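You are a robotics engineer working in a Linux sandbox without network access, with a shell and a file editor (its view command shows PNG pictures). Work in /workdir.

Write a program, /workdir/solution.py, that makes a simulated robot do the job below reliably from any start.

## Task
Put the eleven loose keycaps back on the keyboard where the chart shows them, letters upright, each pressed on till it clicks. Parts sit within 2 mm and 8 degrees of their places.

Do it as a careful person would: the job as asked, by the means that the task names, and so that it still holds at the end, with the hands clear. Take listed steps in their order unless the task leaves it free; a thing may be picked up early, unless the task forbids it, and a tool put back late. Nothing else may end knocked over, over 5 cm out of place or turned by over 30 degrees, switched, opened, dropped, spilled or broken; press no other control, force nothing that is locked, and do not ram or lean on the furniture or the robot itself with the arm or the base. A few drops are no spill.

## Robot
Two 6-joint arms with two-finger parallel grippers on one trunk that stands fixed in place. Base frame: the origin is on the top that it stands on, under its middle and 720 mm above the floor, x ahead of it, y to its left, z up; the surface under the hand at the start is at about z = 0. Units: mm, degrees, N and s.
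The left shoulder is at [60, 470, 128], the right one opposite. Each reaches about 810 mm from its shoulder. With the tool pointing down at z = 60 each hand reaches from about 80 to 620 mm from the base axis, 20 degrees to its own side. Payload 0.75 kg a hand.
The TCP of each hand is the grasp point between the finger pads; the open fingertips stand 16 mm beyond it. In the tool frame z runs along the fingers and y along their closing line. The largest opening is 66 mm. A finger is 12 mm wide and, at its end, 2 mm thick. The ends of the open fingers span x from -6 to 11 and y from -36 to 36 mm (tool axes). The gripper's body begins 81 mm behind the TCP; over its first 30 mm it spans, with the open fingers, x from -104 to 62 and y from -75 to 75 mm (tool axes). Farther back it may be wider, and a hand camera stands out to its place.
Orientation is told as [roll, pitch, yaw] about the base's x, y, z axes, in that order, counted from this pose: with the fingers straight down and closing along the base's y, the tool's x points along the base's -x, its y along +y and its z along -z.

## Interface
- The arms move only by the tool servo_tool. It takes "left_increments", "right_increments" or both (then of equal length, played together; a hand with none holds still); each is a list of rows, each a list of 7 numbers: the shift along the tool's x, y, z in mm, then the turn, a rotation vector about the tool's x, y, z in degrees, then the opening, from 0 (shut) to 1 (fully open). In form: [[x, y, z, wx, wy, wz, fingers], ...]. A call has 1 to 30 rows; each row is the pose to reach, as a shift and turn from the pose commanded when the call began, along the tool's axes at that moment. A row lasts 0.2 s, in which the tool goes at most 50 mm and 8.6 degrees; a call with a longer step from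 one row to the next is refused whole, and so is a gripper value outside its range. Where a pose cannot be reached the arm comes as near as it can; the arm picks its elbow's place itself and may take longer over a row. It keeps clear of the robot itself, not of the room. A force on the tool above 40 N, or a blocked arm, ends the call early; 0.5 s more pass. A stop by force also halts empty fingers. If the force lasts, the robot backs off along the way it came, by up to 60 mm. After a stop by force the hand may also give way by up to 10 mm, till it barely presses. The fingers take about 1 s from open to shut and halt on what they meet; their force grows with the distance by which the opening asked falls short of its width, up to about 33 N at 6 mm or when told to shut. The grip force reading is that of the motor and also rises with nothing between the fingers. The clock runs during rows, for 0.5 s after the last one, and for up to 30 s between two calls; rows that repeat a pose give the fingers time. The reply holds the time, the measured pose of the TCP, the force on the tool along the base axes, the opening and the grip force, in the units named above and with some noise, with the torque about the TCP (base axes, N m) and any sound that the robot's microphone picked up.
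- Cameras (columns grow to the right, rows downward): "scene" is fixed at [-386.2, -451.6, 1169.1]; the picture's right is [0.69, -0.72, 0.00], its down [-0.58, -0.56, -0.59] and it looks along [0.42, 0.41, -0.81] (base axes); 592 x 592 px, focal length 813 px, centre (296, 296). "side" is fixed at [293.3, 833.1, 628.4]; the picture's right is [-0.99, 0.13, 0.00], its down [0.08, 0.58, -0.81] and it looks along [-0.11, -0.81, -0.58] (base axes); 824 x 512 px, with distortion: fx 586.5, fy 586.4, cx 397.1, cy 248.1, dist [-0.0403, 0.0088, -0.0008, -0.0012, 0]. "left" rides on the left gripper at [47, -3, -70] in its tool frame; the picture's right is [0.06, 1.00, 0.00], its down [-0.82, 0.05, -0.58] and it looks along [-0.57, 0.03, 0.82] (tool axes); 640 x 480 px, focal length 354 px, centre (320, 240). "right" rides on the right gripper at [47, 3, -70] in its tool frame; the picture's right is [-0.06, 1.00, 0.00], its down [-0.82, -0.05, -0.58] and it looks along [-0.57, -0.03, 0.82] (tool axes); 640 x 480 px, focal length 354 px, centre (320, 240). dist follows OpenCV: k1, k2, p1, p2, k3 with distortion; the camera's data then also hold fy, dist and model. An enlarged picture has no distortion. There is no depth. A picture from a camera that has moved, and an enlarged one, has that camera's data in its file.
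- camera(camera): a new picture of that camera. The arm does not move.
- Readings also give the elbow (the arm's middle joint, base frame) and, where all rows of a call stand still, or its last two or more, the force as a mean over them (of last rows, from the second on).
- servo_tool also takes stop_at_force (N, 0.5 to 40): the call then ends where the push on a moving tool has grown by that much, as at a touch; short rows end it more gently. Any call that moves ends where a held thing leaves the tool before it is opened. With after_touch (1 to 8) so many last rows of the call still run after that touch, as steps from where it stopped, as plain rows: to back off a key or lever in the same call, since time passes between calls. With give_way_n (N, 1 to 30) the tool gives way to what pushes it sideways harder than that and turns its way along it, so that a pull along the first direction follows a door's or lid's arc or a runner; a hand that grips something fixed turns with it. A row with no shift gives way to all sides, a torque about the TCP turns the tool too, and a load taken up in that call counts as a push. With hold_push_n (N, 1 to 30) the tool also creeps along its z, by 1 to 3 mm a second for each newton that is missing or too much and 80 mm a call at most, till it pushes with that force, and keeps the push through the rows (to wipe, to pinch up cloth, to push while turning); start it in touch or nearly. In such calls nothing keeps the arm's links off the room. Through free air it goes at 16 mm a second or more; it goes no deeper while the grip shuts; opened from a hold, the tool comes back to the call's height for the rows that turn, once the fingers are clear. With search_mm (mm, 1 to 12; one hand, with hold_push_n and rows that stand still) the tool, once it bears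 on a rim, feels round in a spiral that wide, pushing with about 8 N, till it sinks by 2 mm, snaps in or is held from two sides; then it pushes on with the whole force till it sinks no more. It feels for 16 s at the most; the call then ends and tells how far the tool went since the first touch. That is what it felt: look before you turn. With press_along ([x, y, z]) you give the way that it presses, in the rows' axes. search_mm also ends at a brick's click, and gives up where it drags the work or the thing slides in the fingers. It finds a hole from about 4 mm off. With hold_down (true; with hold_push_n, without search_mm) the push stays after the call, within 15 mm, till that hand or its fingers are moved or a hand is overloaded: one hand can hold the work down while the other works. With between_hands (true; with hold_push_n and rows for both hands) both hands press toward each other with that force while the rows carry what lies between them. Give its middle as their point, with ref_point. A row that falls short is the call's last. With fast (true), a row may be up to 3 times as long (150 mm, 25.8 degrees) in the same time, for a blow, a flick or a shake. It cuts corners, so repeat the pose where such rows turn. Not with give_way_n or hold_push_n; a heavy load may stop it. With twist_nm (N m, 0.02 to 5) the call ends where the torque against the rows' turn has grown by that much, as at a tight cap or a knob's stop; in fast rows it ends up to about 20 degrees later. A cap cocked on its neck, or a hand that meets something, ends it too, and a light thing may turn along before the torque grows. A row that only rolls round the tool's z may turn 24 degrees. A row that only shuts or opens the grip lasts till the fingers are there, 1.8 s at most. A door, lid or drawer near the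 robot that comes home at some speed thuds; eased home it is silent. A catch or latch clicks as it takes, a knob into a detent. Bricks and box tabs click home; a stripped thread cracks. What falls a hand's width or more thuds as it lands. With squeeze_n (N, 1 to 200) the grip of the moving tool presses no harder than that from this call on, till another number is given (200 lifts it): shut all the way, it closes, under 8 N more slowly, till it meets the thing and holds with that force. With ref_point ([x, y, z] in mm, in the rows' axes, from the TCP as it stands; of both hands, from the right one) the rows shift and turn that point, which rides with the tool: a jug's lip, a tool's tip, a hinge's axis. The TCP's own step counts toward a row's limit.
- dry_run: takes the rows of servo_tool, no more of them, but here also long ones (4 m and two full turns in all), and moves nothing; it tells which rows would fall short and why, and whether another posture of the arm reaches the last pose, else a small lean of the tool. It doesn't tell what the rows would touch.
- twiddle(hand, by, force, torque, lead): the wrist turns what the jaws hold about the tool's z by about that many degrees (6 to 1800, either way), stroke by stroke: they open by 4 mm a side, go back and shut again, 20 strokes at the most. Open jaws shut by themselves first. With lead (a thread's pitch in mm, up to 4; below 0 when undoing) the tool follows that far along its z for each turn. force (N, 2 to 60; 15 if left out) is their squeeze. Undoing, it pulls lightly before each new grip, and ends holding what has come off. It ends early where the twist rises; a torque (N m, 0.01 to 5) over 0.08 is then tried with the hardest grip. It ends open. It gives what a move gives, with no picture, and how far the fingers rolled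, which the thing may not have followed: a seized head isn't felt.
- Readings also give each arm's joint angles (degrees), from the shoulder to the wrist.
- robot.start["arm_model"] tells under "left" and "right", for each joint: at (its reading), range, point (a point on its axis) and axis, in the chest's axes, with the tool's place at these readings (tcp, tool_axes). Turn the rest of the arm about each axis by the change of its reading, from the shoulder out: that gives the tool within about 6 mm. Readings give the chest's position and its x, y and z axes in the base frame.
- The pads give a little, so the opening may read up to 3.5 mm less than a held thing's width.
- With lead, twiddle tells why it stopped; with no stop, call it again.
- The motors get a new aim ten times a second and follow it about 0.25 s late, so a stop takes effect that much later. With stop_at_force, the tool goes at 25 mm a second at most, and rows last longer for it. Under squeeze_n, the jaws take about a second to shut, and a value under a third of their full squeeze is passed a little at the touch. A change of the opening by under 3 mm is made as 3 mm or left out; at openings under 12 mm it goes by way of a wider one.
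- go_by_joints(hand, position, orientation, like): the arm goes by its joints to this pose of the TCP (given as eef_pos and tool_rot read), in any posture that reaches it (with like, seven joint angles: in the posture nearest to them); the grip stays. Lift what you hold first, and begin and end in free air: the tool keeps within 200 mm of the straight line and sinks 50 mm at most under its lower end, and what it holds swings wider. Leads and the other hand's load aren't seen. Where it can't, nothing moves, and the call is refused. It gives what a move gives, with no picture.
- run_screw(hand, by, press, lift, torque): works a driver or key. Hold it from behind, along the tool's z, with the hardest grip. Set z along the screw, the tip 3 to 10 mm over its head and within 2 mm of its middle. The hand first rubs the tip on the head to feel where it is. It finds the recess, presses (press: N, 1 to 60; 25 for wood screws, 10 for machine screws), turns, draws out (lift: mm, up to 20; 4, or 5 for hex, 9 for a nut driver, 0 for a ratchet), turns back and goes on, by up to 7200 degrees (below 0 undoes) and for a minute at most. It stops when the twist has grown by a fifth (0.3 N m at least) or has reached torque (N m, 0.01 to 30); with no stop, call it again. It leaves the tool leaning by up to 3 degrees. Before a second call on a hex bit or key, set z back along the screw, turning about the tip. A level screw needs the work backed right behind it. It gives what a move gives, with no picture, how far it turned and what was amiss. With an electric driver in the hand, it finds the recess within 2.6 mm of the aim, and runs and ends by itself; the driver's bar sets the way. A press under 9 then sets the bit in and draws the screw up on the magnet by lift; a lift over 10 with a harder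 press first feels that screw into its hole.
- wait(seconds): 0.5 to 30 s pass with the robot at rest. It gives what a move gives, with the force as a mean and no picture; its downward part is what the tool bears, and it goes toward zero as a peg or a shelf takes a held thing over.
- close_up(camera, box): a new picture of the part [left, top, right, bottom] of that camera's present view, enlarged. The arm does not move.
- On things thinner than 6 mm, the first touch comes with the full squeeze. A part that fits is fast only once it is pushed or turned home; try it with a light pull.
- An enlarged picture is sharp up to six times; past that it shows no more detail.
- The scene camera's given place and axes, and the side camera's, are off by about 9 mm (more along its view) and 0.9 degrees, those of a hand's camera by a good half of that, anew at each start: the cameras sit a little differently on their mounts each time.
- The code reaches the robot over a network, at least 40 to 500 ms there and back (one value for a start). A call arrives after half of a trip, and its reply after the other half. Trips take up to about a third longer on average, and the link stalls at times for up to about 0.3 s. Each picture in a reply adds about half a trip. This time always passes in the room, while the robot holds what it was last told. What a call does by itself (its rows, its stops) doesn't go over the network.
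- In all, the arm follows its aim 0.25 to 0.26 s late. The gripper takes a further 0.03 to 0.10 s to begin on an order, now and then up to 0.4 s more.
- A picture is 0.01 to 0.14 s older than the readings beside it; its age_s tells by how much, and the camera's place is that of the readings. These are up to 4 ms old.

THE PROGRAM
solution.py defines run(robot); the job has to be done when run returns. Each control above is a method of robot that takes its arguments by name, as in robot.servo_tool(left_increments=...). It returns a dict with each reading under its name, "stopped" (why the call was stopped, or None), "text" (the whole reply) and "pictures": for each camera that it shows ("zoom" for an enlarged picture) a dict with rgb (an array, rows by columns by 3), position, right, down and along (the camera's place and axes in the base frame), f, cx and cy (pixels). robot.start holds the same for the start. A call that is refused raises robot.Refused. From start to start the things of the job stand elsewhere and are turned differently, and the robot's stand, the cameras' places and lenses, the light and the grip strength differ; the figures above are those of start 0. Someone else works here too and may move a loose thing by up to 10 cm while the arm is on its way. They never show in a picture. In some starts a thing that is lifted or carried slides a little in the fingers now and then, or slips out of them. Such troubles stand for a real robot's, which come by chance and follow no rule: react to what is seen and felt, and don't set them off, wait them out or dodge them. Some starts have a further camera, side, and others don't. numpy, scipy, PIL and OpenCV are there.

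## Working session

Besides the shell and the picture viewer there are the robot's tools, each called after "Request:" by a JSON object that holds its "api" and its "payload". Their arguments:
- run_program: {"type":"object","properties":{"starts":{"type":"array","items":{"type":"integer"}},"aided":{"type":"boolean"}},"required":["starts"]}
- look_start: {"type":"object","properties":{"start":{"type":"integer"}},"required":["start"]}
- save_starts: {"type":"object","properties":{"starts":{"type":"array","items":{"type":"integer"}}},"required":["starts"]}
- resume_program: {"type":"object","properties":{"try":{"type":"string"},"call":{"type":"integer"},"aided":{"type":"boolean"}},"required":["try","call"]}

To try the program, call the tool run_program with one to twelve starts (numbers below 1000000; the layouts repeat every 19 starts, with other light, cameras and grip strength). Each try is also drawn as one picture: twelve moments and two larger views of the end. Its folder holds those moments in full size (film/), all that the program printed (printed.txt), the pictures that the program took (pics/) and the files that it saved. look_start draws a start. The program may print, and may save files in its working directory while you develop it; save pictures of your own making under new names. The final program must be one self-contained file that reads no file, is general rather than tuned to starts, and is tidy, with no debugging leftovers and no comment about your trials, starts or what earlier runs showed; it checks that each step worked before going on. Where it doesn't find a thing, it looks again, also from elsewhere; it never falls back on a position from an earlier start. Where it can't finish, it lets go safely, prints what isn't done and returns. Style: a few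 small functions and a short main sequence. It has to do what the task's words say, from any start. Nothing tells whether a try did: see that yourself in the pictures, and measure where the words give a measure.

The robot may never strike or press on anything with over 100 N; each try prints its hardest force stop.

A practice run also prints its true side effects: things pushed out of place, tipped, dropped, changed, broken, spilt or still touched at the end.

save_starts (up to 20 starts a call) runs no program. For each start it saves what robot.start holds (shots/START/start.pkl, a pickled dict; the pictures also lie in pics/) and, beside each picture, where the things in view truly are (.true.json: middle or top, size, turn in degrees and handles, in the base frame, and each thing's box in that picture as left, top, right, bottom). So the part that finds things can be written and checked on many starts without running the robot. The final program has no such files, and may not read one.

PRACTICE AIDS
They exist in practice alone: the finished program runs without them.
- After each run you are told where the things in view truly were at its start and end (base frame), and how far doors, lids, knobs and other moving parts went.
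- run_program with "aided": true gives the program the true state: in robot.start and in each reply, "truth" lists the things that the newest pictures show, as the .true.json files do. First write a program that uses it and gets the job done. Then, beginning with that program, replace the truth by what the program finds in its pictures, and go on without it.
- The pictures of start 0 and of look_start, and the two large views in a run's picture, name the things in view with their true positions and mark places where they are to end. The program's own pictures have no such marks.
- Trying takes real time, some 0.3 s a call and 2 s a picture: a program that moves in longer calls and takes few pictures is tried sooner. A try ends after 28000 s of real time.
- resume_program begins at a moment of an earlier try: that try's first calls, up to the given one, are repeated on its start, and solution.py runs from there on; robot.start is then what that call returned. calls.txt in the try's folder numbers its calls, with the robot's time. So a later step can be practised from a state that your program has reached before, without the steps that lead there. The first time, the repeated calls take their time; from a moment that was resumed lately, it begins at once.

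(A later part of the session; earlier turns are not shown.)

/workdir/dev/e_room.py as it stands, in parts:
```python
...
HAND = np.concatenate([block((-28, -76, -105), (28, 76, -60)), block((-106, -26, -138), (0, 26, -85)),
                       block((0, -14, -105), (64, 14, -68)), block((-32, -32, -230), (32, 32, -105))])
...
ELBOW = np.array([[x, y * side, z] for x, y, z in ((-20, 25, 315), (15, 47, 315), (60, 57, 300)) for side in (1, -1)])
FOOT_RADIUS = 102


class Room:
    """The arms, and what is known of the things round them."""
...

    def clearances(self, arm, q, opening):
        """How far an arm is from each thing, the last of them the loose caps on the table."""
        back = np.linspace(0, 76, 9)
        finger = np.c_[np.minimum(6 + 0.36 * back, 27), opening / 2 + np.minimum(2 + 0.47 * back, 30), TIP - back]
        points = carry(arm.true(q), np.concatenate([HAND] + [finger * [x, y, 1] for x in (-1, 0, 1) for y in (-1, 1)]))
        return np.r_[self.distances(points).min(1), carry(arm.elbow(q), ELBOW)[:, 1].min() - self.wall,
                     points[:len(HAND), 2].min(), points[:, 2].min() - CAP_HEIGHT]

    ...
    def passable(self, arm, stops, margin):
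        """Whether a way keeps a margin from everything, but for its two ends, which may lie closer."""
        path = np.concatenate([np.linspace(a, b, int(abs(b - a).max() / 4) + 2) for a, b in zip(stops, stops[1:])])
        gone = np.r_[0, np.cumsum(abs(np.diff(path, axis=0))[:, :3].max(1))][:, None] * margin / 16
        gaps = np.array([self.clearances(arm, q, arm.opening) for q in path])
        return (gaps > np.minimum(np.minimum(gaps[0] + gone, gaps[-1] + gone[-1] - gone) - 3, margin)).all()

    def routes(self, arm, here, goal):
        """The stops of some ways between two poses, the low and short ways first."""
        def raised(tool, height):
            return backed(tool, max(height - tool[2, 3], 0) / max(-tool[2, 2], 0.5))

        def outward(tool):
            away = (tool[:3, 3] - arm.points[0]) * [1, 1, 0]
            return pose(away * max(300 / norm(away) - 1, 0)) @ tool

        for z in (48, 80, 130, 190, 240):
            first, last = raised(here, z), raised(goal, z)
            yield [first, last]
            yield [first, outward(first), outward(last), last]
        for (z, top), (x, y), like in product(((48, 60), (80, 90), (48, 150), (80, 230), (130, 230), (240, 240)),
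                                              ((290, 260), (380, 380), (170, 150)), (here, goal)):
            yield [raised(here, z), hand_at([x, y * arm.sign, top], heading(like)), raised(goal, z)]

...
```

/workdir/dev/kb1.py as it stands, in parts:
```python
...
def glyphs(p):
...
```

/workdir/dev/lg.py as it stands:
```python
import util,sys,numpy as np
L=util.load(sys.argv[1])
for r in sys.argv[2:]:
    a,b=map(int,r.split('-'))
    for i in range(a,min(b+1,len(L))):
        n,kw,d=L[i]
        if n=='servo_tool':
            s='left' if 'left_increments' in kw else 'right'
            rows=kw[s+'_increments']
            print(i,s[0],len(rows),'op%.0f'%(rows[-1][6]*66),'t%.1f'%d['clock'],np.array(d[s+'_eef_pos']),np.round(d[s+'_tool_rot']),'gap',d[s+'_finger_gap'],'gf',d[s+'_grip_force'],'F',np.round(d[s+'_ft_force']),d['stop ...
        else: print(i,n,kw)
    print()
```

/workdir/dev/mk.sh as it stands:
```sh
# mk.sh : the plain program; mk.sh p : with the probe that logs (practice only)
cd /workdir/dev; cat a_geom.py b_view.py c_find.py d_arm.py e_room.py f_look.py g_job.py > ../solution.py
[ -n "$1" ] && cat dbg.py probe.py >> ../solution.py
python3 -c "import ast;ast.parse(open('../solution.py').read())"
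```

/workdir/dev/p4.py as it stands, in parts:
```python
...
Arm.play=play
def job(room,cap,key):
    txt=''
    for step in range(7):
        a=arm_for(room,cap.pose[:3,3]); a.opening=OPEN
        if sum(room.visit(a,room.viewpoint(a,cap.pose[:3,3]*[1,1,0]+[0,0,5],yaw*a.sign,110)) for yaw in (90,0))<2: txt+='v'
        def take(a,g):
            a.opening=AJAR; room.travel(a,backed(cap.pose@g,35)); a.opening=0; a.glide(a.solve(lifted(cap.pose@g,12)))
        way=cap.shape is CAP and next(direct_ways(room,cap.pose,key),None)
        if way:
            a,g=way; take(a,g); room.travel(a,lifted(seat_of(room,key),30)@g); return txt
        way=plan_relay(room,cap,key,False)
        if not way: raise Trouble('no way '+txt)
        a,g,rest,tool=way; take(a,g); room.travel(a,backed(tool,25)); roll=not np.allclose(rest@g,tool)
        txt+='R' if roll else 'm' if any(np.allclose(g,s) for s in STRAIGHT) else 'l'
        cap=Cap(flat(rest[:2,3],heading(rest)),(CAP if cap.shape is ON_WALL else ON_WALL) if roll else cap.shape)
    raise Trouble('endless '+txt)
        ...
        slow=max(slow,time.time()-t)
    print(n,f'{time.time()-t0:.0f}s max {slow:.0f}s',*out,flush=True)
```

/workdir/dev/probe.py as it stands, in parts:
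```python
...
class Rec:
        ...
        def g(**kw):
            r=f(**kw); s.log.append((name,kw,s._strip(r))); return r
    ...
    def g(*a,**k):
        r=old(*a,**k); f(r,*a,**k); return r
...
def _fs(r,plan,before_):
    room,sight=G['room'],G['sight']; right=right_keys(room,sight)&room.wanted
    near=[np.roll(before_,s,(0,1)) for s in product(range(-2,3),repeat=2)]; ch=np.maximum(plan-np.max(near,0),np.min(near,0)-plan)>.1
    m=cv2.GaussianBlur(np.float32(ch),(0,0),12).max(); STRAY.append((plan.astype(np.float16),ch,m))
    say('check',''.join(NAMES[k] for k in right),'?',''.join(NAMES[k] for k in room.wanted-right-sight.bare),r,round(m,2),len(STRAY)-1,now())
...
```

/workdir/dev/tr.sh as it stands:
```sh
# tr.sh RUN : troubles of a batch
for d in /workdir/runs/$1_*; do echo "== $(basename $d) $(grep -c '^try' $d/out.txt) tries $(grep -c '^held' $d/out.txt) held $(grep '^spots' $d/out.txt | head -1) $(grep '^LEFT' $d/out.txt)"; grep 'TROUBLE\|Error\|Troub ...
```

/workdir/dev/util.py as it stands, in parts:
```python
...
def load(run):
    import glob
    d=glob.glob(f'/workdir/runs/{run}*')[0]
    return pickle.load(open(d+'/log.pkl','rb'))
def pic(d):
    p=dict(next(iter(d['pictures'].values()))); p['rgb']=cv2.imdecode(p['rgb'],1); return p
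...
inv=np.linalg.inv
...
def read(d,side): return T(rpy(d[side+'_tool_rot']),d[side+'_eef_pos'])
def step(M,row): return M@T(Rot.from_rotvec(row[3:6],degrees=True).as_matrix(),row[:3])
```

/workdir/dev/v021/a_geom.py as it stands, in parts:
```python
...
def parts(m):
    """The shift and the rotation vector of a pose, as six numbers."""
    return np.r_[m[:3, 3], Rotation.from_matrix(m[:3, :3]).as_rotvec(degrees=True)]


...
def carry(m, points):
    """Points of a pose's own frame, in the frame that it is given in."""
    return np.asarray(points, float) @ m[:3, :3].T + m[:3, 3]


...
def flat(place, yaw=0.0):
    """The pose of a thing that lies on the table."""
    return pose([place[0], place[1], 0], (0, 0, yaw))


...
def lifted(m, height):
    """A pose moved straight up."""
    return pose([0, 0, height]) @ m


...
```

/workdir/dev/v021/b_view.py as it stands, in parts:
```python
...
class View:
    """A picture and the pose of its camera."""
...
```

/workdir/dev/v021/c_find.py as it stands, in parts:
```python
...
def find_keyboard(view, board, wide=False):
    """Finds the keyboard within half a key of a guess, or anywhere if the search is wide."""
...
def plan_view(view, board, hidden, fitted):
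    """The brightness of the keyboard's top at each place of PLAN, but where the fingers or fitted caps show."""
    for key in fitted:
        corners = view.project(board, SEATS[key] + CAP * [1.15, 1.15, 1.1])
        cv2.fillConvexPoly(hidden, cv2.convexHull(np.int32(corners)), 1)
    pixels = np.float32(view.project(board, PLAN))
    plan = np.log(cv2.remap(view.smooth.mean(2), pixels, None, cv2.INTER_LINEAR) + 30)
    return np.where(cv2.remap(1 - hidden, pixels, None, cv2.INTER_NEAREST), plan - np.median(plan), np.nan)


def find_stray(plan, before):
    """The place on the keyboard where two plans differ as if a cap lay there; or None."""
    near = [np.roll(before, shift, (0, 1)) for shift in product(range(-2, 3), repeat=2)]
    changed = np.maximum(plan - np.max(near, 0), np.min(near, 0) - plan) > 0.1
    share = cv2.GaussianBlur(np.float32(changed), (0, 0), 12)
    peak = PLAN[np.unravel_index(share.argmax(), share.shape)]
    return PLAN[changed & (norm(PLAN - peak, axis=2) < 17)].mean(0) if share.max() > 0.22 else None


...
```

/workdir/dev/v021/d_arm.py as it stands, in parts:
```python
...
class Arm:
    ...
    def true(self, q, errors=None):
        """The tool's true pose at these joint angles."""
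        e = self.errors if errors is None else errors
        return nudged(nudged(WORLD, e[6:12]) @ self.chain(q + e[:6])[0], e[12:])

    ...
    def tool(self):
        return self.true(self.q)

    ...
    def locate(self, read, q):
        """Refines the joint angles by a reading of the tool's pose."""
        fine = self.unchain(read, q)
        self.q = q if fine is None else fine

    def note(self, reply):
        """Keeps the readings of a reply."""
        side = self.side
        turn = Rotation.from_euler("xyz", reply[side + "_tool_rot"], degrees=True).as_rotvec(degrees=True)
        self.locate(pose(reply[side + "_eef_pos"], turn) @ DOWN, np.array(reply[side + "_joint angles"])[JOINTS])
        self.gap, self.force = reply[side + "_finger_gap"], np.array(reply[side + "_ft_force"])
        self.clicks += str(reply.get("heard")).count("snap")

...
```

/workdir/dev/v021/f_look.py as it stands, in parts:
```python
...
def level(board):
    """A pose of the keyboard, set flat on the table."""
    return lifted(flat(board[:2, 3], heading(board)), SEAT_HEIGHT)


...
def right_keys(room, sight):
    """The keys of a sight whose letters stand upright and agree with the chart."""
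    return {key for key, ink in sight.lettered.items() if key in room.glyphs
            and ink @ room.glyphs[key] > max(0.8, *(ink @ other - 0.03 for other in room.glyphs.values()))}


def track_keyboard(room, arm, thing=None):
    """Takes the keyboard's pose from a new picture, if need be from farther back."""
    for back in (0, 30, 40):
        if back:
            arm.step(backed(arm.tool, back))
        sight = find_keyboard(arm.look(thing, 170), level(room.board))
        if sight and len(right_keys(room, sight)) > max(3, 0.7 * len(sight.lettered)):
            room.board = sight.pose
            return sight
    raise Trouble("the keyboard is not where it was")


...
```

```bash
cd /workdir/dev; cat > s3.py <<'E'
import util,glob,numpy as np,re,sys
from util import *
for d in sorted(glob.glob('../runs/021_*')):
    L=util.load(d[8:]); cmd={s:read(L[0][2],s) for s in ('left','right')}; S=[]; low=[]
    for i,(n,kw,r) in enumerate(L):
        if n=='servo_tool':
            s='left' if 'left_increments' in kw else 'right'; rows=kw[s+'_increments']
            c0=cmd[s]; cmd[s]=step(c0,rows[-1])
            if r['stopped']: cmd[s]=read(r,s); continue
            if len(rows)>4 and rows[-1][6]==0 and r[s+'_finger_gap']>6 and r[s+'_eef_pos'][2]<90:
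                S.append(cmd[s][2,3]-r[s+'_eef_pos'][2])
            if d.endswith('108') and i in (88,136,134,86): print(i,c0[:3,3],*[step(c0,w)[:3,3].round() for w in rows])
    print(d[8:],np.round(S))
E
python3 s3.py; python3 - <<'E'
import sys; sys.path.insert(0,'/workdir/dev')
import util,numpy as np
L=util.load('021_start108')
print(np.round(L[136][1]['left_increments'],1)); print(L[136][2]['text'][:1500])
E
```

```text
021_start100 [-1. -1. -0. -7.  8.  6.  9. -6. -5. -0.  0. -1. -1.  0.]
021_start101 [ 0.  3.  3. -0.  1.  2. -0.  1. -4. -4. -2. -3. -2.]
021_start102 [ 0.  3. -3.  3.  1.  6. -1. -2. -4. -8. -1.  4.  1.]
021_start103 [-2.  7.  1. -2.  0.  0.  0. -3. -3. -0. -2.  3. -4. -7.]
021_start104 [ 0. -1. -5.  4. -4. -2.  4.  6. -2. -1. -1. -1. -6.  1.]
021_start105 [ 2.  3.  1. -2. -1.  1.  7. -3. -2. -3. -2. -5.]
021_start106 [-1.  0. -3. -1. -2. -1.  9. -4.  3. -1. -3. -3. -2.  2. -6. -2.]
021_start107 [ 2.  5.  1. 11. -2. -1.  4.  4. -5. -3. -2.  3.  6.  9. -1.]
86 [115.16   4.85  23.43] [115.   4.  35.] [115.   3.  46.]
88 [115.39   2.62  46.24] [118.   9.  51.] [152.  22.  56.] [184.  39.  60.] [214.  57.  65.] [242.  78.  68.] [267. 101.  72.] [267. 101.  72.]
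134 [115.75   3.64  24.18] [116.   2.  36.] [116.   1.  47.]
021_start108 [ 3.  9.  6.  7. -1.  5.  4.  3. -1. -3. -1. -2. -4.  0. -0. -4.]
021_start109 [-2. -8.  7.  0. -2. -6. -2.  6.  6. -1. -1. -2. -4.  8.]
021_start110 [ 0.  0.  5. -0.  0. -0. 12. -4. -0. -1.  1. -2. -2. -2. -3. -2. -2.]
021_start111 [-7. -3. 10. -5. -2. -7. 10. -7. -2. -3. -2. -5. -0. -2.  7.]
[[  -2.8    8.1   -4.6   -2.8   -0.4   -0.1    0. ]
 [ -35.3   12.5  -11.3   -2.4   -0.2   -0.     0. ]
 [ -67.5   19.4  -18.    -1.9    0.     0.     0. ]
 [ -99.2   28.6  -24.7   -1.4    0.1    0.1    0. ]
 [-130.2   40.2  -31.5   -1.     0.1    0.2    0. ]
 [-130.2   40.2  -31.5   -1.     0.1    0.2    0. ]]
clock: 210.6
left_eef_pos: [248.1, 45.6, 57.0]
left_tool_rot: [3.0, 2.7, -0.9]
left_ft_force: [1.1, -1.5, -2.2]
left_wrist_torque: [-0.04, 0.04, 0.01]
left_finger_gap: 0.0
left_grip_force: 0.1
left_joint angles: [65.6, 28.9, 0.0, 81.8, 1.3, 73.2, 64.2]
left_elbow: [141.1, 291.1, 362.1]
right_eef_pos: [309.7, -399.4, 234.6]
right_tool_rot: [0.0, 2.0, 1.5]
right_ft_force: [2.5, 1.6, 0.0]
right_wrist_torque: [0.05, -0.02, -0.03]
right_finger_gap: 28.2
right_grip_force: 0.1
right_joint angles: [15.4, -17.5, 0.0, 107.1, 0.5, 92.4, 13.9]
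right_elbow: [28.1, -479.2, 432.0]
left joints allow a turn about the tool's z of: [240.0, -110.0]
chest position: [-0.1, -0.1, 127.9]
chest axes: [[1.0, 0.0, 0.0], [0.0, 1.0, 0.0], [0.0, 0.0, 1.0]]
stopped in row 6 (left hand): the held thing left the tool; the commanded pose is now the measured one
```

```bash
cd /workdir/dev; python3 - <<'E'
s=open('e_room.py').read()
s=s.replace('''FOOT_RADIUS = 102
''','''FOOT_RADIUS = 102
SAG = 12  # how far a moving hand may hang below its aim
''')
s=s.replace('''    def clearances(self, arm, q, opening):
        """How far an arm is from each thing, the last of them the loose caps on the table."""
''','''    def clearances(self, arm, q, opening, sag=0):
        """How far an arm is from each thing, the last of them the loose caps on the table."""
''')
s=s.replace('''        points = carry(arm.true(q), np.concatenate([HAND] + [finger * [x, y, 1] for x in (-1, 0, 1) for y in (-1, 1)]))
''','''        points = np.concatenate([HAND] + [finger * [x, y, 1] for x in (-1, 0, 1) for y in (-1, 1)])
        points = carry(lifted(arm.true(q), -sag), points)
''')
s=s.replace("self.clearances(arm, q, arm.opening) for q in path","self.clearances(arm, q, arm.opening, SAG) for q in path")
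s=s.replace("for z in (48, 80, 130, 190, 240)","for z in (54, 76, 130, 190, 240)")
s=s.replace("((48, 60), (80, 90), (48, 150), (80, 230), (130, 230), (240, 240))","((54, 60), (76, 90), (54, 150), (76, 230), (130, 230), (240, 240))")
open('e_room.py','w').write(s)
s=open('c_find.py').read()
s=s.replace("CAP * [1.15, 1.15, 1.1]","CAP * [1.35, 1.35, 1.1]").replace("np.min(near, 0) - plan) > 0.1\n","np.min(near, 0) - plan) > 0.14\n")
open('c_find.py','w').write(s)
s=open('probe.py').read()
s=s.replace("np.min(near,0)-plan)>.1\n","np.min(near,0)-plan)>.14\n")
open('probe.py','w').write(s)
E
grep -v '^kb\|^down\|^pinch' /workdir/runs/021_start107/out.txt | cut -c1-130; cat /tmp/p4a.txt
```

```text
mount 0.97
arm 5 [340.62 -63.43 -90.5 ] [0. -0.16 0.07 1.22 -0.83 0.11] 11
mount 1.0
arm 6 [342.18 -60.09 -90.1 ] [-0.99 -0.14 0.15 2.29 0.62 -0.63] 11
spots 11 11 724 64
cap Q [80.76 -272.47 -0.52 82.14] [0.99 0.52] 67
relay right [0. 10. 0.] [220. -50. -90.]  
take right 0
cap Q [219.92 -50.68 -0.03 -91.28] [1. 0.54] 84
take left 90
held [-0.01 -0. 1.13 0.39] 17.2
hold 0.0 17.2
try 7 0 [-0.56 0.16 11.34 -0.13 0.23 0.18] [-1.5 2.6 0.3]
open [1.27 0.88 10.96] 20.1
press Q 13.7 1 121
cap B [247.27 -134.92 0.02 -78.68] [0.99 0.78] 124
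take right 90
held [0.07 0.51 0.82 -0.3 ] 17.2
hold 0.0 17.2
try 3 0 [0.34 -0.41 10.53 -0.05 -0.06 0.3 ] [-0.1 -0.4 0.1]
open [0.58 0.02 9.81] 20.1
press B 10.4 1 154
cap K [125.54 0.02 0.5 42.83] [0.99 0.64] 157
take right 90
held [0.08 -0.38 1.02 -0.23] 16.8
hold 0.0 16.8
try 2 0 [0.45 0.49 11.9 0.2 0.46 -0.23] [0.1 -0.4 1.2]
open [0.79 0.78 11.7 ] 19.8
press K 13.1 1 186
cap P [422.85 -395.47 0.73 -76.05] [1. 0.83] 188
take right 90
held [0.05 -0.42 1.22 -0.02] 17.2
hold 0.0 17.2
try 5 0 [-0.43 0.61 10.39 0.05 0.08 0.33] [-0.2 -0.9 0.5]
open [-0.16 1.02 10.3 ] 20.1
press P 8.3 1 214
cap Y [383.19 -264.41 0.19 -98.3 ] [1. 0.33] 216
take right -90
held [-0.06 -0.33 0.71 -0.23] 16.8
hold 0.0 16.8
try 4 0 [-0.05 0.21 11.21 -0.3 -0.04 0.02] [-4.1 -5.9 0.5]
open [0.06 0.31 11.21] 19.8
press Y 9.0 1 249
cap C [354.48 -417.99 0.41 82.38] [1. 0.85] 251
take right 90
held [0.06 -0.71 0.82 -0.06] 16.8
hold 0.25 16.8
try 2 0 [0.24 0.08 9.18 0.09 0.05 -0.09] [0. 0.6 1.6]
open [1.35 -0. 7.01] 18.8
press C 14.4 1 278
cap F [297.55 -391.36 1.5 26.85] [1. 0.84] 280
take right 90
held [0.06 -0.79 1.25 -0.14] 17.2
hold 0.0 17.2
TROUBLE stopped in row 1 (right hand): the held thing left the tool; the commanded pose is now the measured one 303 [343. -18. 52.
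check BQYPFKC ?  None 0.15 0 310
press F 7.3 1 325
spots 4 4 724 325
cap G [166.34 153.94 0.72 131.86] [0.99 0.86] 328
take left 180
held [1.38 -0.05 -0.06 0.25] 16.2
TROUBLE stopped in row 20 (left hand): the held thing left the tool; the commanded pose is now the measured one 338 [344. -37. 72.
check BQYPFKC ? G [-23.23 -0.14 9.5 ] 0.72 1 344
lift_off [-23.23 -0.14 9.5 ] 344
spots 4 4 724 375
cap G [248.75 -23.57 -0.38 -0.97] [0.99 0.85] 377
relay right [16. -0. 179.] [220. -50. -90.]  afresh
take right 180
cap G [219.72 -49.55 -0.24 -89.53] [1. 0.86] 398
take right 90
held [0.07 -0.88 1.75 -0.37] 17.2
hold 0.0 17.2
try 3 0 [-0.05 0.66 10.44 0.27 0.04 0.06] [0.3 0.2 1.7]
open [0.58 0.98 8.6 ] 19.1
press G 9.8 1 436
cap A [404.96 211.2 0.83 154.19] [1. 0.43] 439
take left 0
held [-1. 0.05 2.13 0.11] 17.2
hold 0.25 17.2
try 5 0 [0.3 -0.23 10.46 -0.28 -0.17 0.21] [-4.8 7. -0.8]
open [-0.66 -0.24 10.76] 20.5
press A 12.4 1 473
cap R [317.76 326.68 1.05 -131.09] [0.99 0.79] 475
take left 90
held [-0.05 -0.57 0.52 0.28] 16.8
hold 0.0 16.8
try 8 0 [-0.01 -0.55 8.87 -0.21 0.03 -0.17] [-5.5 7.6 -0.2]
open [0.09 -0.19 8.04] 19.8
press R 7.3 1 512
cap E [520.99 185.88 0.36 -172.64] [0.99 0.78] 514
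relay left [20. 23. -78.] [220. -50. -90.]  
take left -80
TROUBLE stopped in row 13 (left hand): the held thing left the tool; the commanded pose is now the measured one 527 [296. 222. 66.
check BQRYPAFGKC ?  None 0.16 2 534
spots 1 1 724 537
tipped [343. 249.] (array([340. , 247.58, 0.2 , 60.58]), 'top') 541
relay left [62. -0. 169.] [245. -50. 0.] ROLL 
take left 180
tipped [245. -50.] (array([245.18, -50.28, 0.06, 0.52]), 'wall') 567
relay right [0. 32. 0.] [220. -75. -90.] ROLL 
take right 0
cap E [219.01 -72.52 -0.08 -177.08] [0.99 0.79] 588
take right 90
held [0.06 -0.63 2.38 -0.42] 17.5
hold 0.25 17.5
try 9 0 [0.17 0.46 12.27 0.12 -0.06 -0.02] [0.4 0.2 -2.3]
open [-0.6 0.02 12.62] 20.5
press E 10.1 1 623
check BQERYPAFGKC ?  None 0.17 3 628
spots 0 0 724 628
LEFT []
8 19s max 5s over True -0.98 lanes missed 0 m . l . . . l . . . l
4 36s max 9s over True -0.98 lanes missed 0 m . l l . . l . . . .
15 11s max 3s over True -0.98 lanes missed 0 m . . . . . . . . . .
3 15s max 3s over True -0.98 lanes missed 0 m . . . . . m . . m .
10 11s max 3s over True -0.98 lanes missed 0 m . . . . . . . . . .
11 27s max 7s over True -0.98 lanes missed 0 m l . . . . . . . m .
13 36s max 12s over True -0.98 lanes missed 0 m . l . . . l . . . l
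16 19s max 6s over True -0.98 lanes missed 0 . . . m l . m . . m .
```

```bash
cd /workdir/dev; python3 lg.py 021_start107 139-156 | cut -c1-120; cat show.py; python3 - <<'E'
import util,cv2,numpy as np
L=util.load('021_start107')
ims=[]
for i in range(139,200):
    if L[i][0]=='camera' : print(i); ims.append(util.pic(L[i][2])['rgb'][...,::-1])
ims=[cv2.resize(m[20:260,170:490],None,fx=2,fy=2,interpolation=cv2.INTER_CUBIC) for m in ims[:4]]
cv2.imwrite('/tmp/a.png',np.vstack([np.hstack(ims[:2]),np.hstack(ims[2:4])]))
E
```

```text
139 r 2 op0 t245.9 [327.5 -39.7  57.5] [-1. -2.  1.] gap 17.2 gf 5.1 F [0. 1. 2.]   
140 r 2 op0 t247.1 [324.9 -42.8  50.2] [-1. -2.  1.] gap 17.2 gf 5.3 F [ 6.  6. -2.]   
141 r 1 op0 t248.2 [324.3 -42.9  52.7] [-1. -2.  1.] gap 17.2 gf 5.1 F [ 0.  0. -3.]   
142 close_up {'camera': 'right', 'box': [238, 142, 412, 272]}
143 r 1 op0 t249.7 [326.  -40.5  52.1] [-0. -2.  1.] gap 17.2 gf 5.9 F [2. 1. 1.]   
144 r 1 op0 t251.0 [325.2 -41.9  49.3] [-1. -2.  2.] gap 17.2 gf 4.7 F [-0. -0.  0.]   
145 r 1 op20 t252.0 [325.6 -42.1  48.6] [-1. -2.  2.] gap 20.1 gf 0.0 F [-3. -5.  0.]   
146 r 3 op20 t253.4 [325.2 -42.3  70.6] [-1. -2.  2.] gap 20.1 gf 0.0 F [ 3.  3. -2.]   
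147 camera {'camera': 'right'}
148 r 2 op0 t255.2 [326.7 -39.2  64.5] [-0. -2.  2.] gap 6.3 gf 0.0 F [0. 1. 2.]   
149 r 1 op0 t256.3 [325.4 -41.7  49.1] [-1. -2.  2.] gap 0.0 gf 5.4 F [-1. -1.  1.]   
150 r 1 op0 t257.3 [325.7 -41.8  47.5] [-1. -2.  2.] gap 0.0 gf 5.4 F [1. 2. 5.]   
151 r 1 op0 t258.4 [325.7 -41.6  46.1] [-1. -2.  2.] gap 0.0 gf 5.0 F [-2. -1. 10.]  snap 
152 r 1 op0 t259.4 [325.7 -41.8  46.2] [-1. -2.  2.] gap 0.0 gf 5.2 F [1. 3. 4.]   
153 r 3 op0 t260.9 [324.  -46.4  55.7] [-3. -1.  2.] gap 0.0 gf 5.1 F [ 1.  0. -4.]   
154 r 14 op0 t264.6 [ 318.  -400.5  235.1] [-2. -1.  0.] gap 0.0 gf 5.2 F [4. 2. 0.]   
155 l 17 op66 t268.9 [141.5   4.7 113.6] [ 1. -1. -1.] gap 66.0 gf 0.0 F [-0.  7. -1.]   
156 close_up {'camera': 'left', 'box': [218, 0, 422, 154]}

import util,sys,cv2,numpy as np
# show.py run cols width idx...  (the last picture at or before each log index)
L=util.load(sys.argv[1]); cols,w=int(sys.argv[2]),int(sys.argv[3]); ims=[]
for i in map(int,sys.argv[4:]):
    i=min(i,len(L)-1)
    while not L[i][2]['pictures']: i-=1
    im=cv2.resize(util.pic(L[i][2])['rgb'][...,::-1],(w,w*3//4),interpolation=cv2.INTER_AREA); cv2.putText(im,str(i),(4,16),0,.6,(0,255,0),2); ims.append(im)
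while len(ims)%cols: ims.append(ims[0]*0)
cv2.imwrite('/tmp/a.png',np.vstack([np.hstack(ims[i:i+cols]) for i in range(0,len(ims),cols)]))
147
171
177
198
```

View /tmp/a.png

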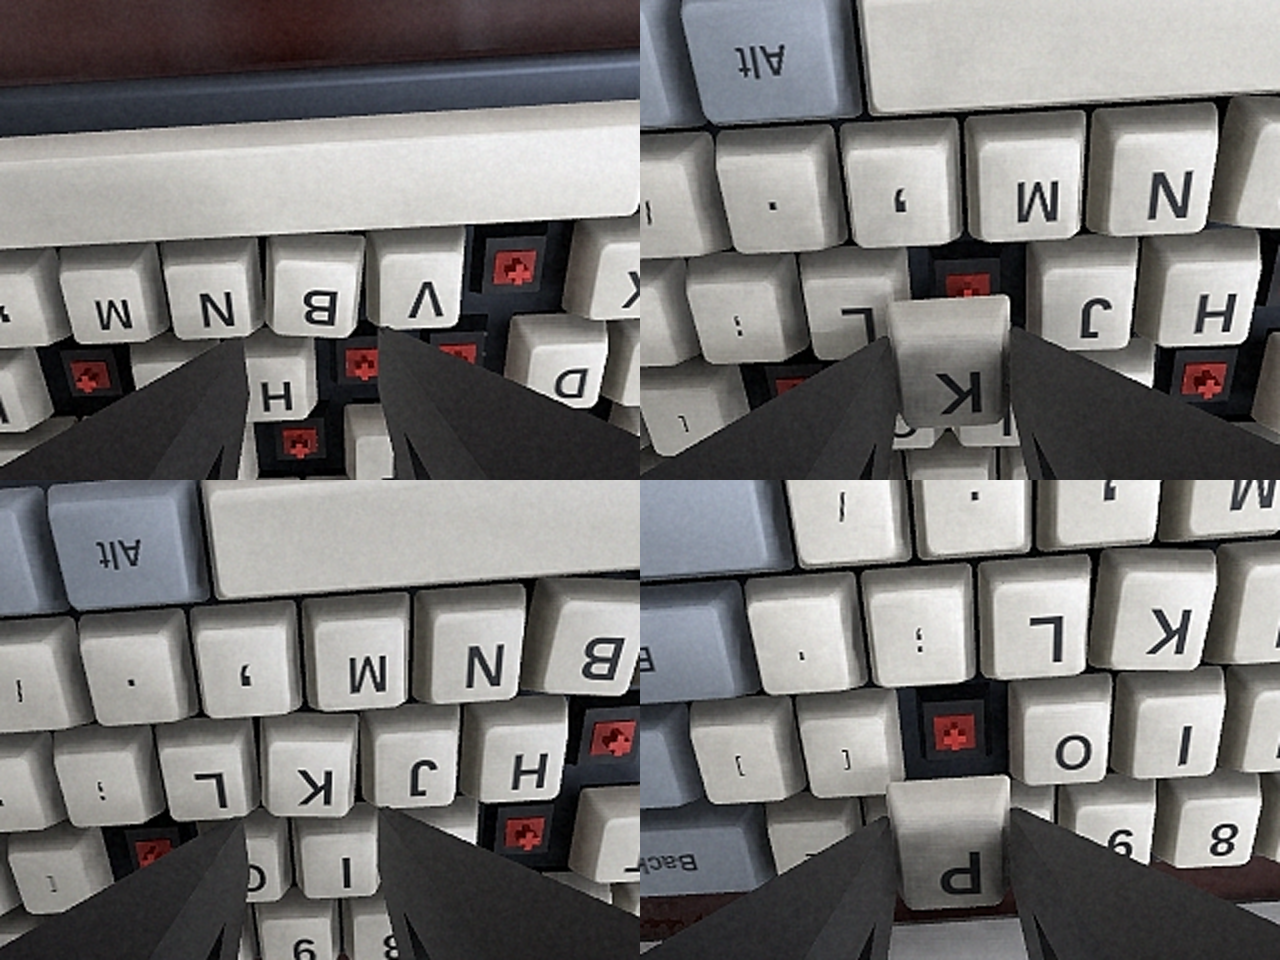

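```bash
cd /workdir/dev; grep -B8 -A6 'TROUBLE' /workdir/runs/021_start106/out.txt | cut -c1-130; sh tr.sh 021 120 8; cat /tmp/p4a.txt | tail -2
```

```text
take right 0
down 2 [-0.28 0.32 -0.63] [0.4 0.4 3. ]
pinch 17.1
cap P [119.47 21.99 -0.57 0.72] [1. 0.84] 180
take right 0
down 3 [0.8 0.07 0.46] [-0.8 -0.9 1.3]
pinch 17.1
held [0.39 -0.02 2.73 -0.04] 17.1
TROUBLE the keyboard is not where it was 198 [265. -30. 127.] 17.1
kb 8 28 26
check BCY ?  None 0.08 0 211
spots 8 8 622 211
cap P [344.32 -28.75 0.63 -90.12] [1. 0.84] 213
take right 90
down 2 [0.04 0.91 -0.39] [0.4 1.5 2.3]
--
hold 0.0 17.1
try 2 0 [-0.71 0.2 10.27 0.03 0.12 -0.05] [-1.3 0.5 1.1]
open [-1.03 -0.03 9.98] 19.9
kb 1 17 17
press A 12.0 1 445
cap E [473.99 257.96 1.53 -110.53] [0.99 0.78] 447
relay left [-31. 0. 177.] [120. 25. 180.]  
take left 180
TROUBLE a cap is not where it was 450 [478. 272. 49.] 26.9
kb 1 35 33
check BQRYPAFGKC ?  None 0.18 1 458
spots 1 1 624 461
cap E [543.76 236.51 1.12 -98.07] [0.99 0.78] 463
relay left [3. -20. 20.] [120. 25. 180.]  
take left 20
== 021_start100 11 tries 11 held spots 11 11 716 63 LEFT []
== 021_start101 11 tries 12 held spots 11 11 680 59 LEFT []
a cap does not sit well in the fingers 250 [299. -384. 32.] 14.9
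 19 (left hand): the held thing left the tool 474 [313. 71. 78.] 0.0
== 021_start102 11 tries 12 held spots 11 11 675 67 LEFT []
 3 (right hand): the held thing left the tool 163 [273. -452. 32.] 0.0
 15 (left hand): the held thing left the tool 238 [268. 45. 59.] 0.0
a cap does not sit on its stem 480 [293. 34. 73.] 20.0
 2 (right hand): the held thing left the tool 509 [291. 32. 52.] 0.0
== 021_start103 10 tries 10 held spots 11 11 619 59 LEFT ['B']
 12 (left hand): the held thing left the tool 341 [105. 142. 51.] 0.0
a cap is not where it was 391 [412. 358. 49.] 27.0
== 021_start104 11 tries 11 held spots 11 11 718 64 LEFT []
a cap is not where it was 310 [487. -355. 49.] 36.0
== 021_start105 11 tries 11 held spots 11 11 626 67 LEFT []
== 021_start106 11 tries 12 held spots 11 11 622 59 LEFT []
the keyboard is not where it was 198 [265. -30. 127.] 17.1
a cap is not where it was 450 [478. 272. 49.] 26.9
== 021_start107 10 tries 12 held spots 11 11 724 64 LEFT []
 1 (right hand): the held thing left the tool 303 [343. -18. 52.] 0.0
 20 (left hand): the held thing left the tool 338 [344. -37. 72.] 0.0
 13 (left hand): the held thing left the tool 527 [296. 222. 66.] 0.0
== 021_start108 11 tries 12 held spots 11 11 632 57 LEFT []
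 6 (left hand): the held thing left the tool 137 [250. 39. 54.] 0.0
the fingers missed a cap 439 [139. 339. 29.] 0.0
a cap does not sit well in the fingers 537 [174. 1. 32.] 14.4
== 021_start109 11 tries 11 held spots 11 11 716 63 LEFT []
a cap does not sit well in the fingers 256 [219. 50. 30.] 14.5
== 021_start110 11 tries 13 held spots 11 11 629 62 LEFT []
a cap has turned in the fingers 189 [262. 50. 55.] 16.2
 10 (left hand): the held thing left the tool 339 [244. 68. 71.] 0.0
a cap does not sit well in the fingers 386 [143. 74. 29.] 14.6
== 021_start111 11 tries 11 held spots 11 11 724 87 LEFT []
12 19s max 8s over True -0.98 lanes missed 0 l l . . . . . . . . .
7 10s max 1s over True -0.98 lanes missed 0 m . . . . . . . . . .
```

```bash
cd /workdir/dev; python3 lg.py 021_start106 188-200 | cut -c1-120; python3 show.py 021_start106 2 560 191 193 195 197; grep -h -B6 'not sit well' ../runs/021_*/out.txt | cut -c1-100
```

```text
188 r 1 op28 t290.9 [113.7  25.7  19.4] [ 2.  4. -1.] gap 28.0 gf 0.1 F [-1. -1.  1.]   
189 r 1 op0 t292.6 [114.2  24.8  17.3] [ 2.  4. -1.] gap 17.1 gf 6.6 F [0. 0. 6.]   {'squeeze_n': 8}
190 r 2 op0 t293.7 [113.3  22.5  24.2] [ 1.  4. -0.] gap 17.1 gf 6.5 F [-0.  1. -3.]   
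191 close_up {'camera': 'right', 'box': [232, 134, 424, 278]}
192 r 20 op0 t299.7 [256.3 -28.3  71.9] [ -4.   4. -90.] gap 17.1 gf 6.3 F [-3. -4.  0.]   
193 camera {'camera': 'right'}
194 r 4 op0 t301.6 [256.  -27.8  89.5] [ -4.   2. -90.] gap 17.1 gf 6.7 F [ 1.  1. -3.]   
195 camera {'camera': 'right'}
196 r 5 op0 t303.7 [256.9 -27.4 128.3] [ -5.   2. -90.] gap 17.1 gf 6.7 F [ 0.  1. -3.]   
197 camera {'camera': 'right'}
198 r 5 op0 t306.2 [339.8 -22.8  49. ] [ -4.   4. -91.] gap 17.1 gf 6.3 F [-2. -4. -0.]   
199 r 3 op0 t307.5 [341.8 -19.9  30.3] [ -3.   4. -91.] gap 17.1 gf 6.0 F [1. 1. 1.]   
200 r 1 op0 t308.4 [339.6 -22.1  26.9] [ -3.   4. -91.] gap 17.1 gf 6.7 F [-0.  0.  1.]   

kb 2 12 12
press C 11.5 1 237
cap F [299.28 -383.48 1.94 -125.75] [1. 0.83] 239
take right 90
down 4 [-0.65 0.22 -1.16] [2.5 0.8 -2.5]
pinch 14.9
TROUBLE a cap does not sit well in the fingers 250 [299. -384. 32.] 14.9
--
kb 4 22 22
press F 9.6 1 305
cap K [281.85 254.35 0.17 12.26] [0.98 0.62] 308
take left 90
down 4 [-0.18 0.85 -0.35] [2.4 -1.6 -2.4]
pinch 14.9
TROUBLE a cap does not sit well in the fingers 319 [280. 259. 28.] 14.9
--
down 2 [0.17 0.21 -0.38] [-1.1 4.1 1.5]
pinch 17.3
cap F [172.07 0.82 0.94 179.71] [0.99 0.83] 522
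take left 90
down 0 [-1.48 1.75 -3.89] [1.9 -8.4 -1.9]
pinch 14.4
TROUBLE a cap does not sit well in the fingers 537 [174. 1. 32.] 14.4
--
down 5 [-0.53 -0.1 -0.51] [3.5 3.7 -2.1]
pinch 15.5
cap F [220.28 51. 1.24 -90.24] [1. 0.81] 243
take left 90
down 6 [-0.13 -0.77 -1.8 ] [0.4 -0.8 -1.5]
pinch 14.5
TROUBLE a cap does not sit well in the fingers 256 [219. 50. 30.] 14.5
--
pinch 14.4
spots 5 5 629 370
cap G [145.02 74.02 -0.08 89.26] [0.99 0.85] 373
take left 90
down 5 [-0.65 -0.29 1.78] [0.1 -3.3 -2.7]
pinch 14.6
TROUBLE a cap does not sit well in the fingers 386 [143. 74. 29.] 14.6
```

View /tmp/a.png

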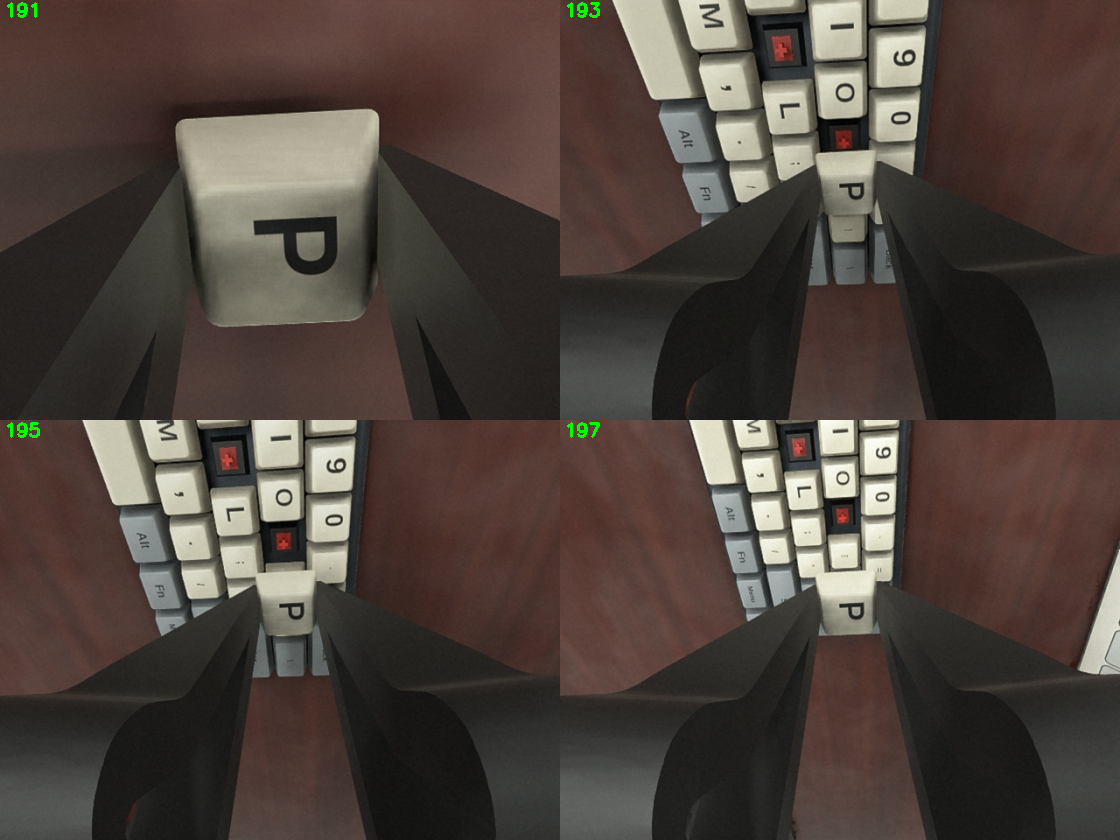

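```bash
cd /workdir/dev; cat > s4.py <<'E'
import util,pickle,sys
for f in ('a_geom','b_view','c_find','d_arm','e_room','f_look','g_job'): exec(open(f+'.py').read())
NAMES='1234567890QWERTYUIOPASDFGHJKLZXCVBNM'
run=sys.argv[1]; L=util.load(run); S=pickle.load(open(f'../runs/{run}/state.pkl','rb'))
class R: pass
r=R(); r.start=dict(L[0][2]); r.start['pictures']={c:dict(p,rgb=cv2.imdecode(p['rgb'],1)) for c,p in r.start['pictures'].items()}
room=Room(r); room.glyphs=S['glyphs']
for a,(e,m) in zip(room.arms,S['arms']): a.errors,a.mount=e,m
l=[l for l in open(f'../runs/{run}/out.txt') if l.startswith('arm')][-1]; v=[float(x) for x in l.split('[')[1].split(']')[0].split()]
room.board=level(flat(v[:2],v[2]))
print('glyphs',''.join(NAMES[k] for k in sorted(room.glyphs)))
for i in map(int,sys.argv[2:]):
    arm=room.arms[L[i][1]['camera']=='right']
    arm.note([x for x in L[:i] if x[0]=='servo_tool'][-1][2]); view=View(util.pic(L[i][2]))
    arm.locate(view.camera @ inv(arm.told_mount), arm.q); view.camera=arm.tool@arm.mount
    s=find_keyboard(view,room.board)
    if s is None: print(i,None); continue
    print(i,parts(s.pose),[NAMES[k] for k in s.bare],{NAMES[k]:k in room.glyphs and (round(float(g@room.glyphs[k]),2),round(max(g@o for o in room.glyphs.values()),2)) for k,g in s.lettered.items()})
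E
python3 s4.py 021_start106 193 195 197; grep -h '^kb' ../runs/021_*/out.txt | awk '$3<10' | sort | uniq -c
```

```text
glyphs 12345678QWERTYUIOPASDFGHJKLZXCVBNM
193 [242.99  35.34  22.3   -0.32   0.05 -90.03] ['K', 'P'] {'9': False, '0': False, 'I': (1.0, np.float32(1.0)), 'O': (0.99, np.float32(0.99)), 'L': (1.0, np.float32(1.0)), 'M': (0.98, np.float32(0.98))}
195 [242.89  35.63  22.75  -0.29   0.21 -89.93] ['K', 'P'] {'9': False, '0': False, 'I': (1.0, np.float32(1.0)), 'O': (0.99, np.float32(0.99)), 'L': (1.0, np.float32(1.0))}
197 [242.53  35.67  22.99  -0.23   0.3  -89.85] ['K', 'P'] {'9': False, '0': False, 'I': (1.0, np.float32(1.0)), 'O': (0.99, np.float32(0.99)), 'L': (1.0, np.float32(1.0))}
      1 kb 0 6 6
      1 kb 1 6 6
      1 kb 1 8 7
      1 kb 1 8 8
      1 kb 1 9 9
      1 kb 2 6 6
      2 kb 2 7 7
      1 kb 2 9 9
      1 kb 3 6 6
      1 kb 3 8 7
      4 kb 3 8 8
      1 kb 3 9 8
      1 kb 3 9 9
      1 kb 4 7 7
      1 kb 4 8 7
      1 kb 4 8 8
      1 kb 4 9 9
      1 kb 5 4 4
      1 kb 5 6 5
      1 kb 5 7 6
      1 kb 5 7 7
      3 kb 5 8 8
      1 kb 5 9 9
```

```bash
cd /workdir/dev; python3 - <<'E'
s=open('f_look.py').read()
s=s.replace("len(right_keys(room, sight)) > max(3, 0.7 * len(sight.lettered)):","len(right_keys(room, sight)) > max(2, 0.7 * len(sight.lettered.keys() & room.glyphs)):")
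open('f_look.py','w').write(s)
E
cat > /tmp/patch.py <<'E'
s=open('p4.py').read()
if 'MARG' not in s:
    s=s.replace("def job(","MARG={}\n_p=Room.passable\ndef _q(self,arm,stops,margin):\n    r=_p(self,arm,stops,margin)\n    if r: MARG[margin]=MARG.get(margin,0)+1\n    return r\nRoom.passable=_q\ndef job(")
    s=s.replace("*out,flush=True)","*out,MARG,flush=True); MARG.clear()")
    open('p4.py','w').write(s)
E
python3 /tmp/patch.py; python3 p4.py 4 all 8 4 15 3 10 11 13 16 12 > /tmp/p4a.txt 2>&1 & python3 p4.py 4 all 0 1 2 5 6 7 9 14 17 18 > /tmp/p4b.txt 2>&1; wait; cat /tmp/p4a.txt /tmp/p4b.txt
```

```text
8 42s max 11s over True -0.98 lanes missed 0 m . l . . . l . . m l {14: 103}
4 58s max 11s over True -0.98 lanes missed 0 m . l l . . l . . . . {14: 97, 5: 1}
15 20s max 5s over True -0.98 lanes missed 0 m . . . . . . . . . . {14: 85, 5: 1}
3 11s max 3s over True -0.98 lanes missed 0 l . . . . . . . . . . {14: 84}
10 11s max 3s over True -0.98 lanes missed 0 m . . . . . . . . . . {14: 86}
11 22s max 6s over True -0.98 lanes missed 0 m l . . l . m . . m . {14: 102}
13 16s max 4s over True -1.00 lanes missed 0 m . l . . . l . . . l {14: 98}
16 11s max 3s over True -0.94 lanes missed 0 . . . m l . m . . m . {14: 105}
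12 13s max 5s over True -1.00 lanes missed 0 l l . . . l . . . . . {14: 98}
0 30s max 7s over True -0.94 lanes missed 0 m . . m . . m . . m m {14: 106, 5: 1}
1 22s max 3s over True -0.98 lanes missed 0 . . . m . . m . . m . {14: 99}
2 22s max 4s over True -0.98 lanes missed 0 . . . m . m . . . m {14: 93}
5 17s max 3s over True -0.98 lanes missed 0 . . . m . . m . . m . {14: 99}
6 17s max 4s over True -0.98 lanes missed 0 m . . . . . . . . . . {14: 86}
7 13s max 2s over True -0.98 lanes missed 0 m . . . . . . . . . . {14: 86}
9 11s max 2s over True -0.94 lanes missed 0 . . . m . . m . . m . {14: 98}
14 8s max 1s over True -0.94 lanes missed 0 . . . m . . m . . m . {14: 101}
17 13s max 4s over True -0.94 lanes missed 0 m . . m . . m . . m . {14: 102, 5: 1}
18 11s max 2s over True -0.98 lanes missed 0 m . . . . . m l . m . {14: 103}
```

```bash
cd /workdir/dev; sh mk.sh p; python3 p4.py 5 tip 8 4 15 3 10 > /tmp/p4a.txt 2>&1 & python3 p4.py 5 tip 0 1 6 7 12 > /tmp/p4b.txt 2>&1; wait; cat /tmp/p4a.txt /tmp/p4b.txt
```

```text
8 58s max 16s mR . RR mR l RR {14: 57, 5: 8}
4 44s max 15s lR m [[127.  42.] d16/5 no way ] lR l RR {14: 59, 5: 1}
15 62s max 22s Rl . RRl R l mRRl {14: 72, 5: 3}
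3 38s max 13s lRl . RR R l RR {14: 64, 5: 3}
10 38s max 16s R m lRR mR l RR {14: 74}
0 45s max 15s mR m lRR mR [[408.  47.] d17/5 no way ] RR {14: 65, 5: 4}
1 25s max 9s R m lRR R . RR {14: 62, 5: 4}
6 40s max 13s lR . RR mR l mRR {14: 77}
7 48s max 17s lR . lRR R . RR {14: 62}
12 26s max 12s R . RR R l RR {14: 55, 5: 4}
```

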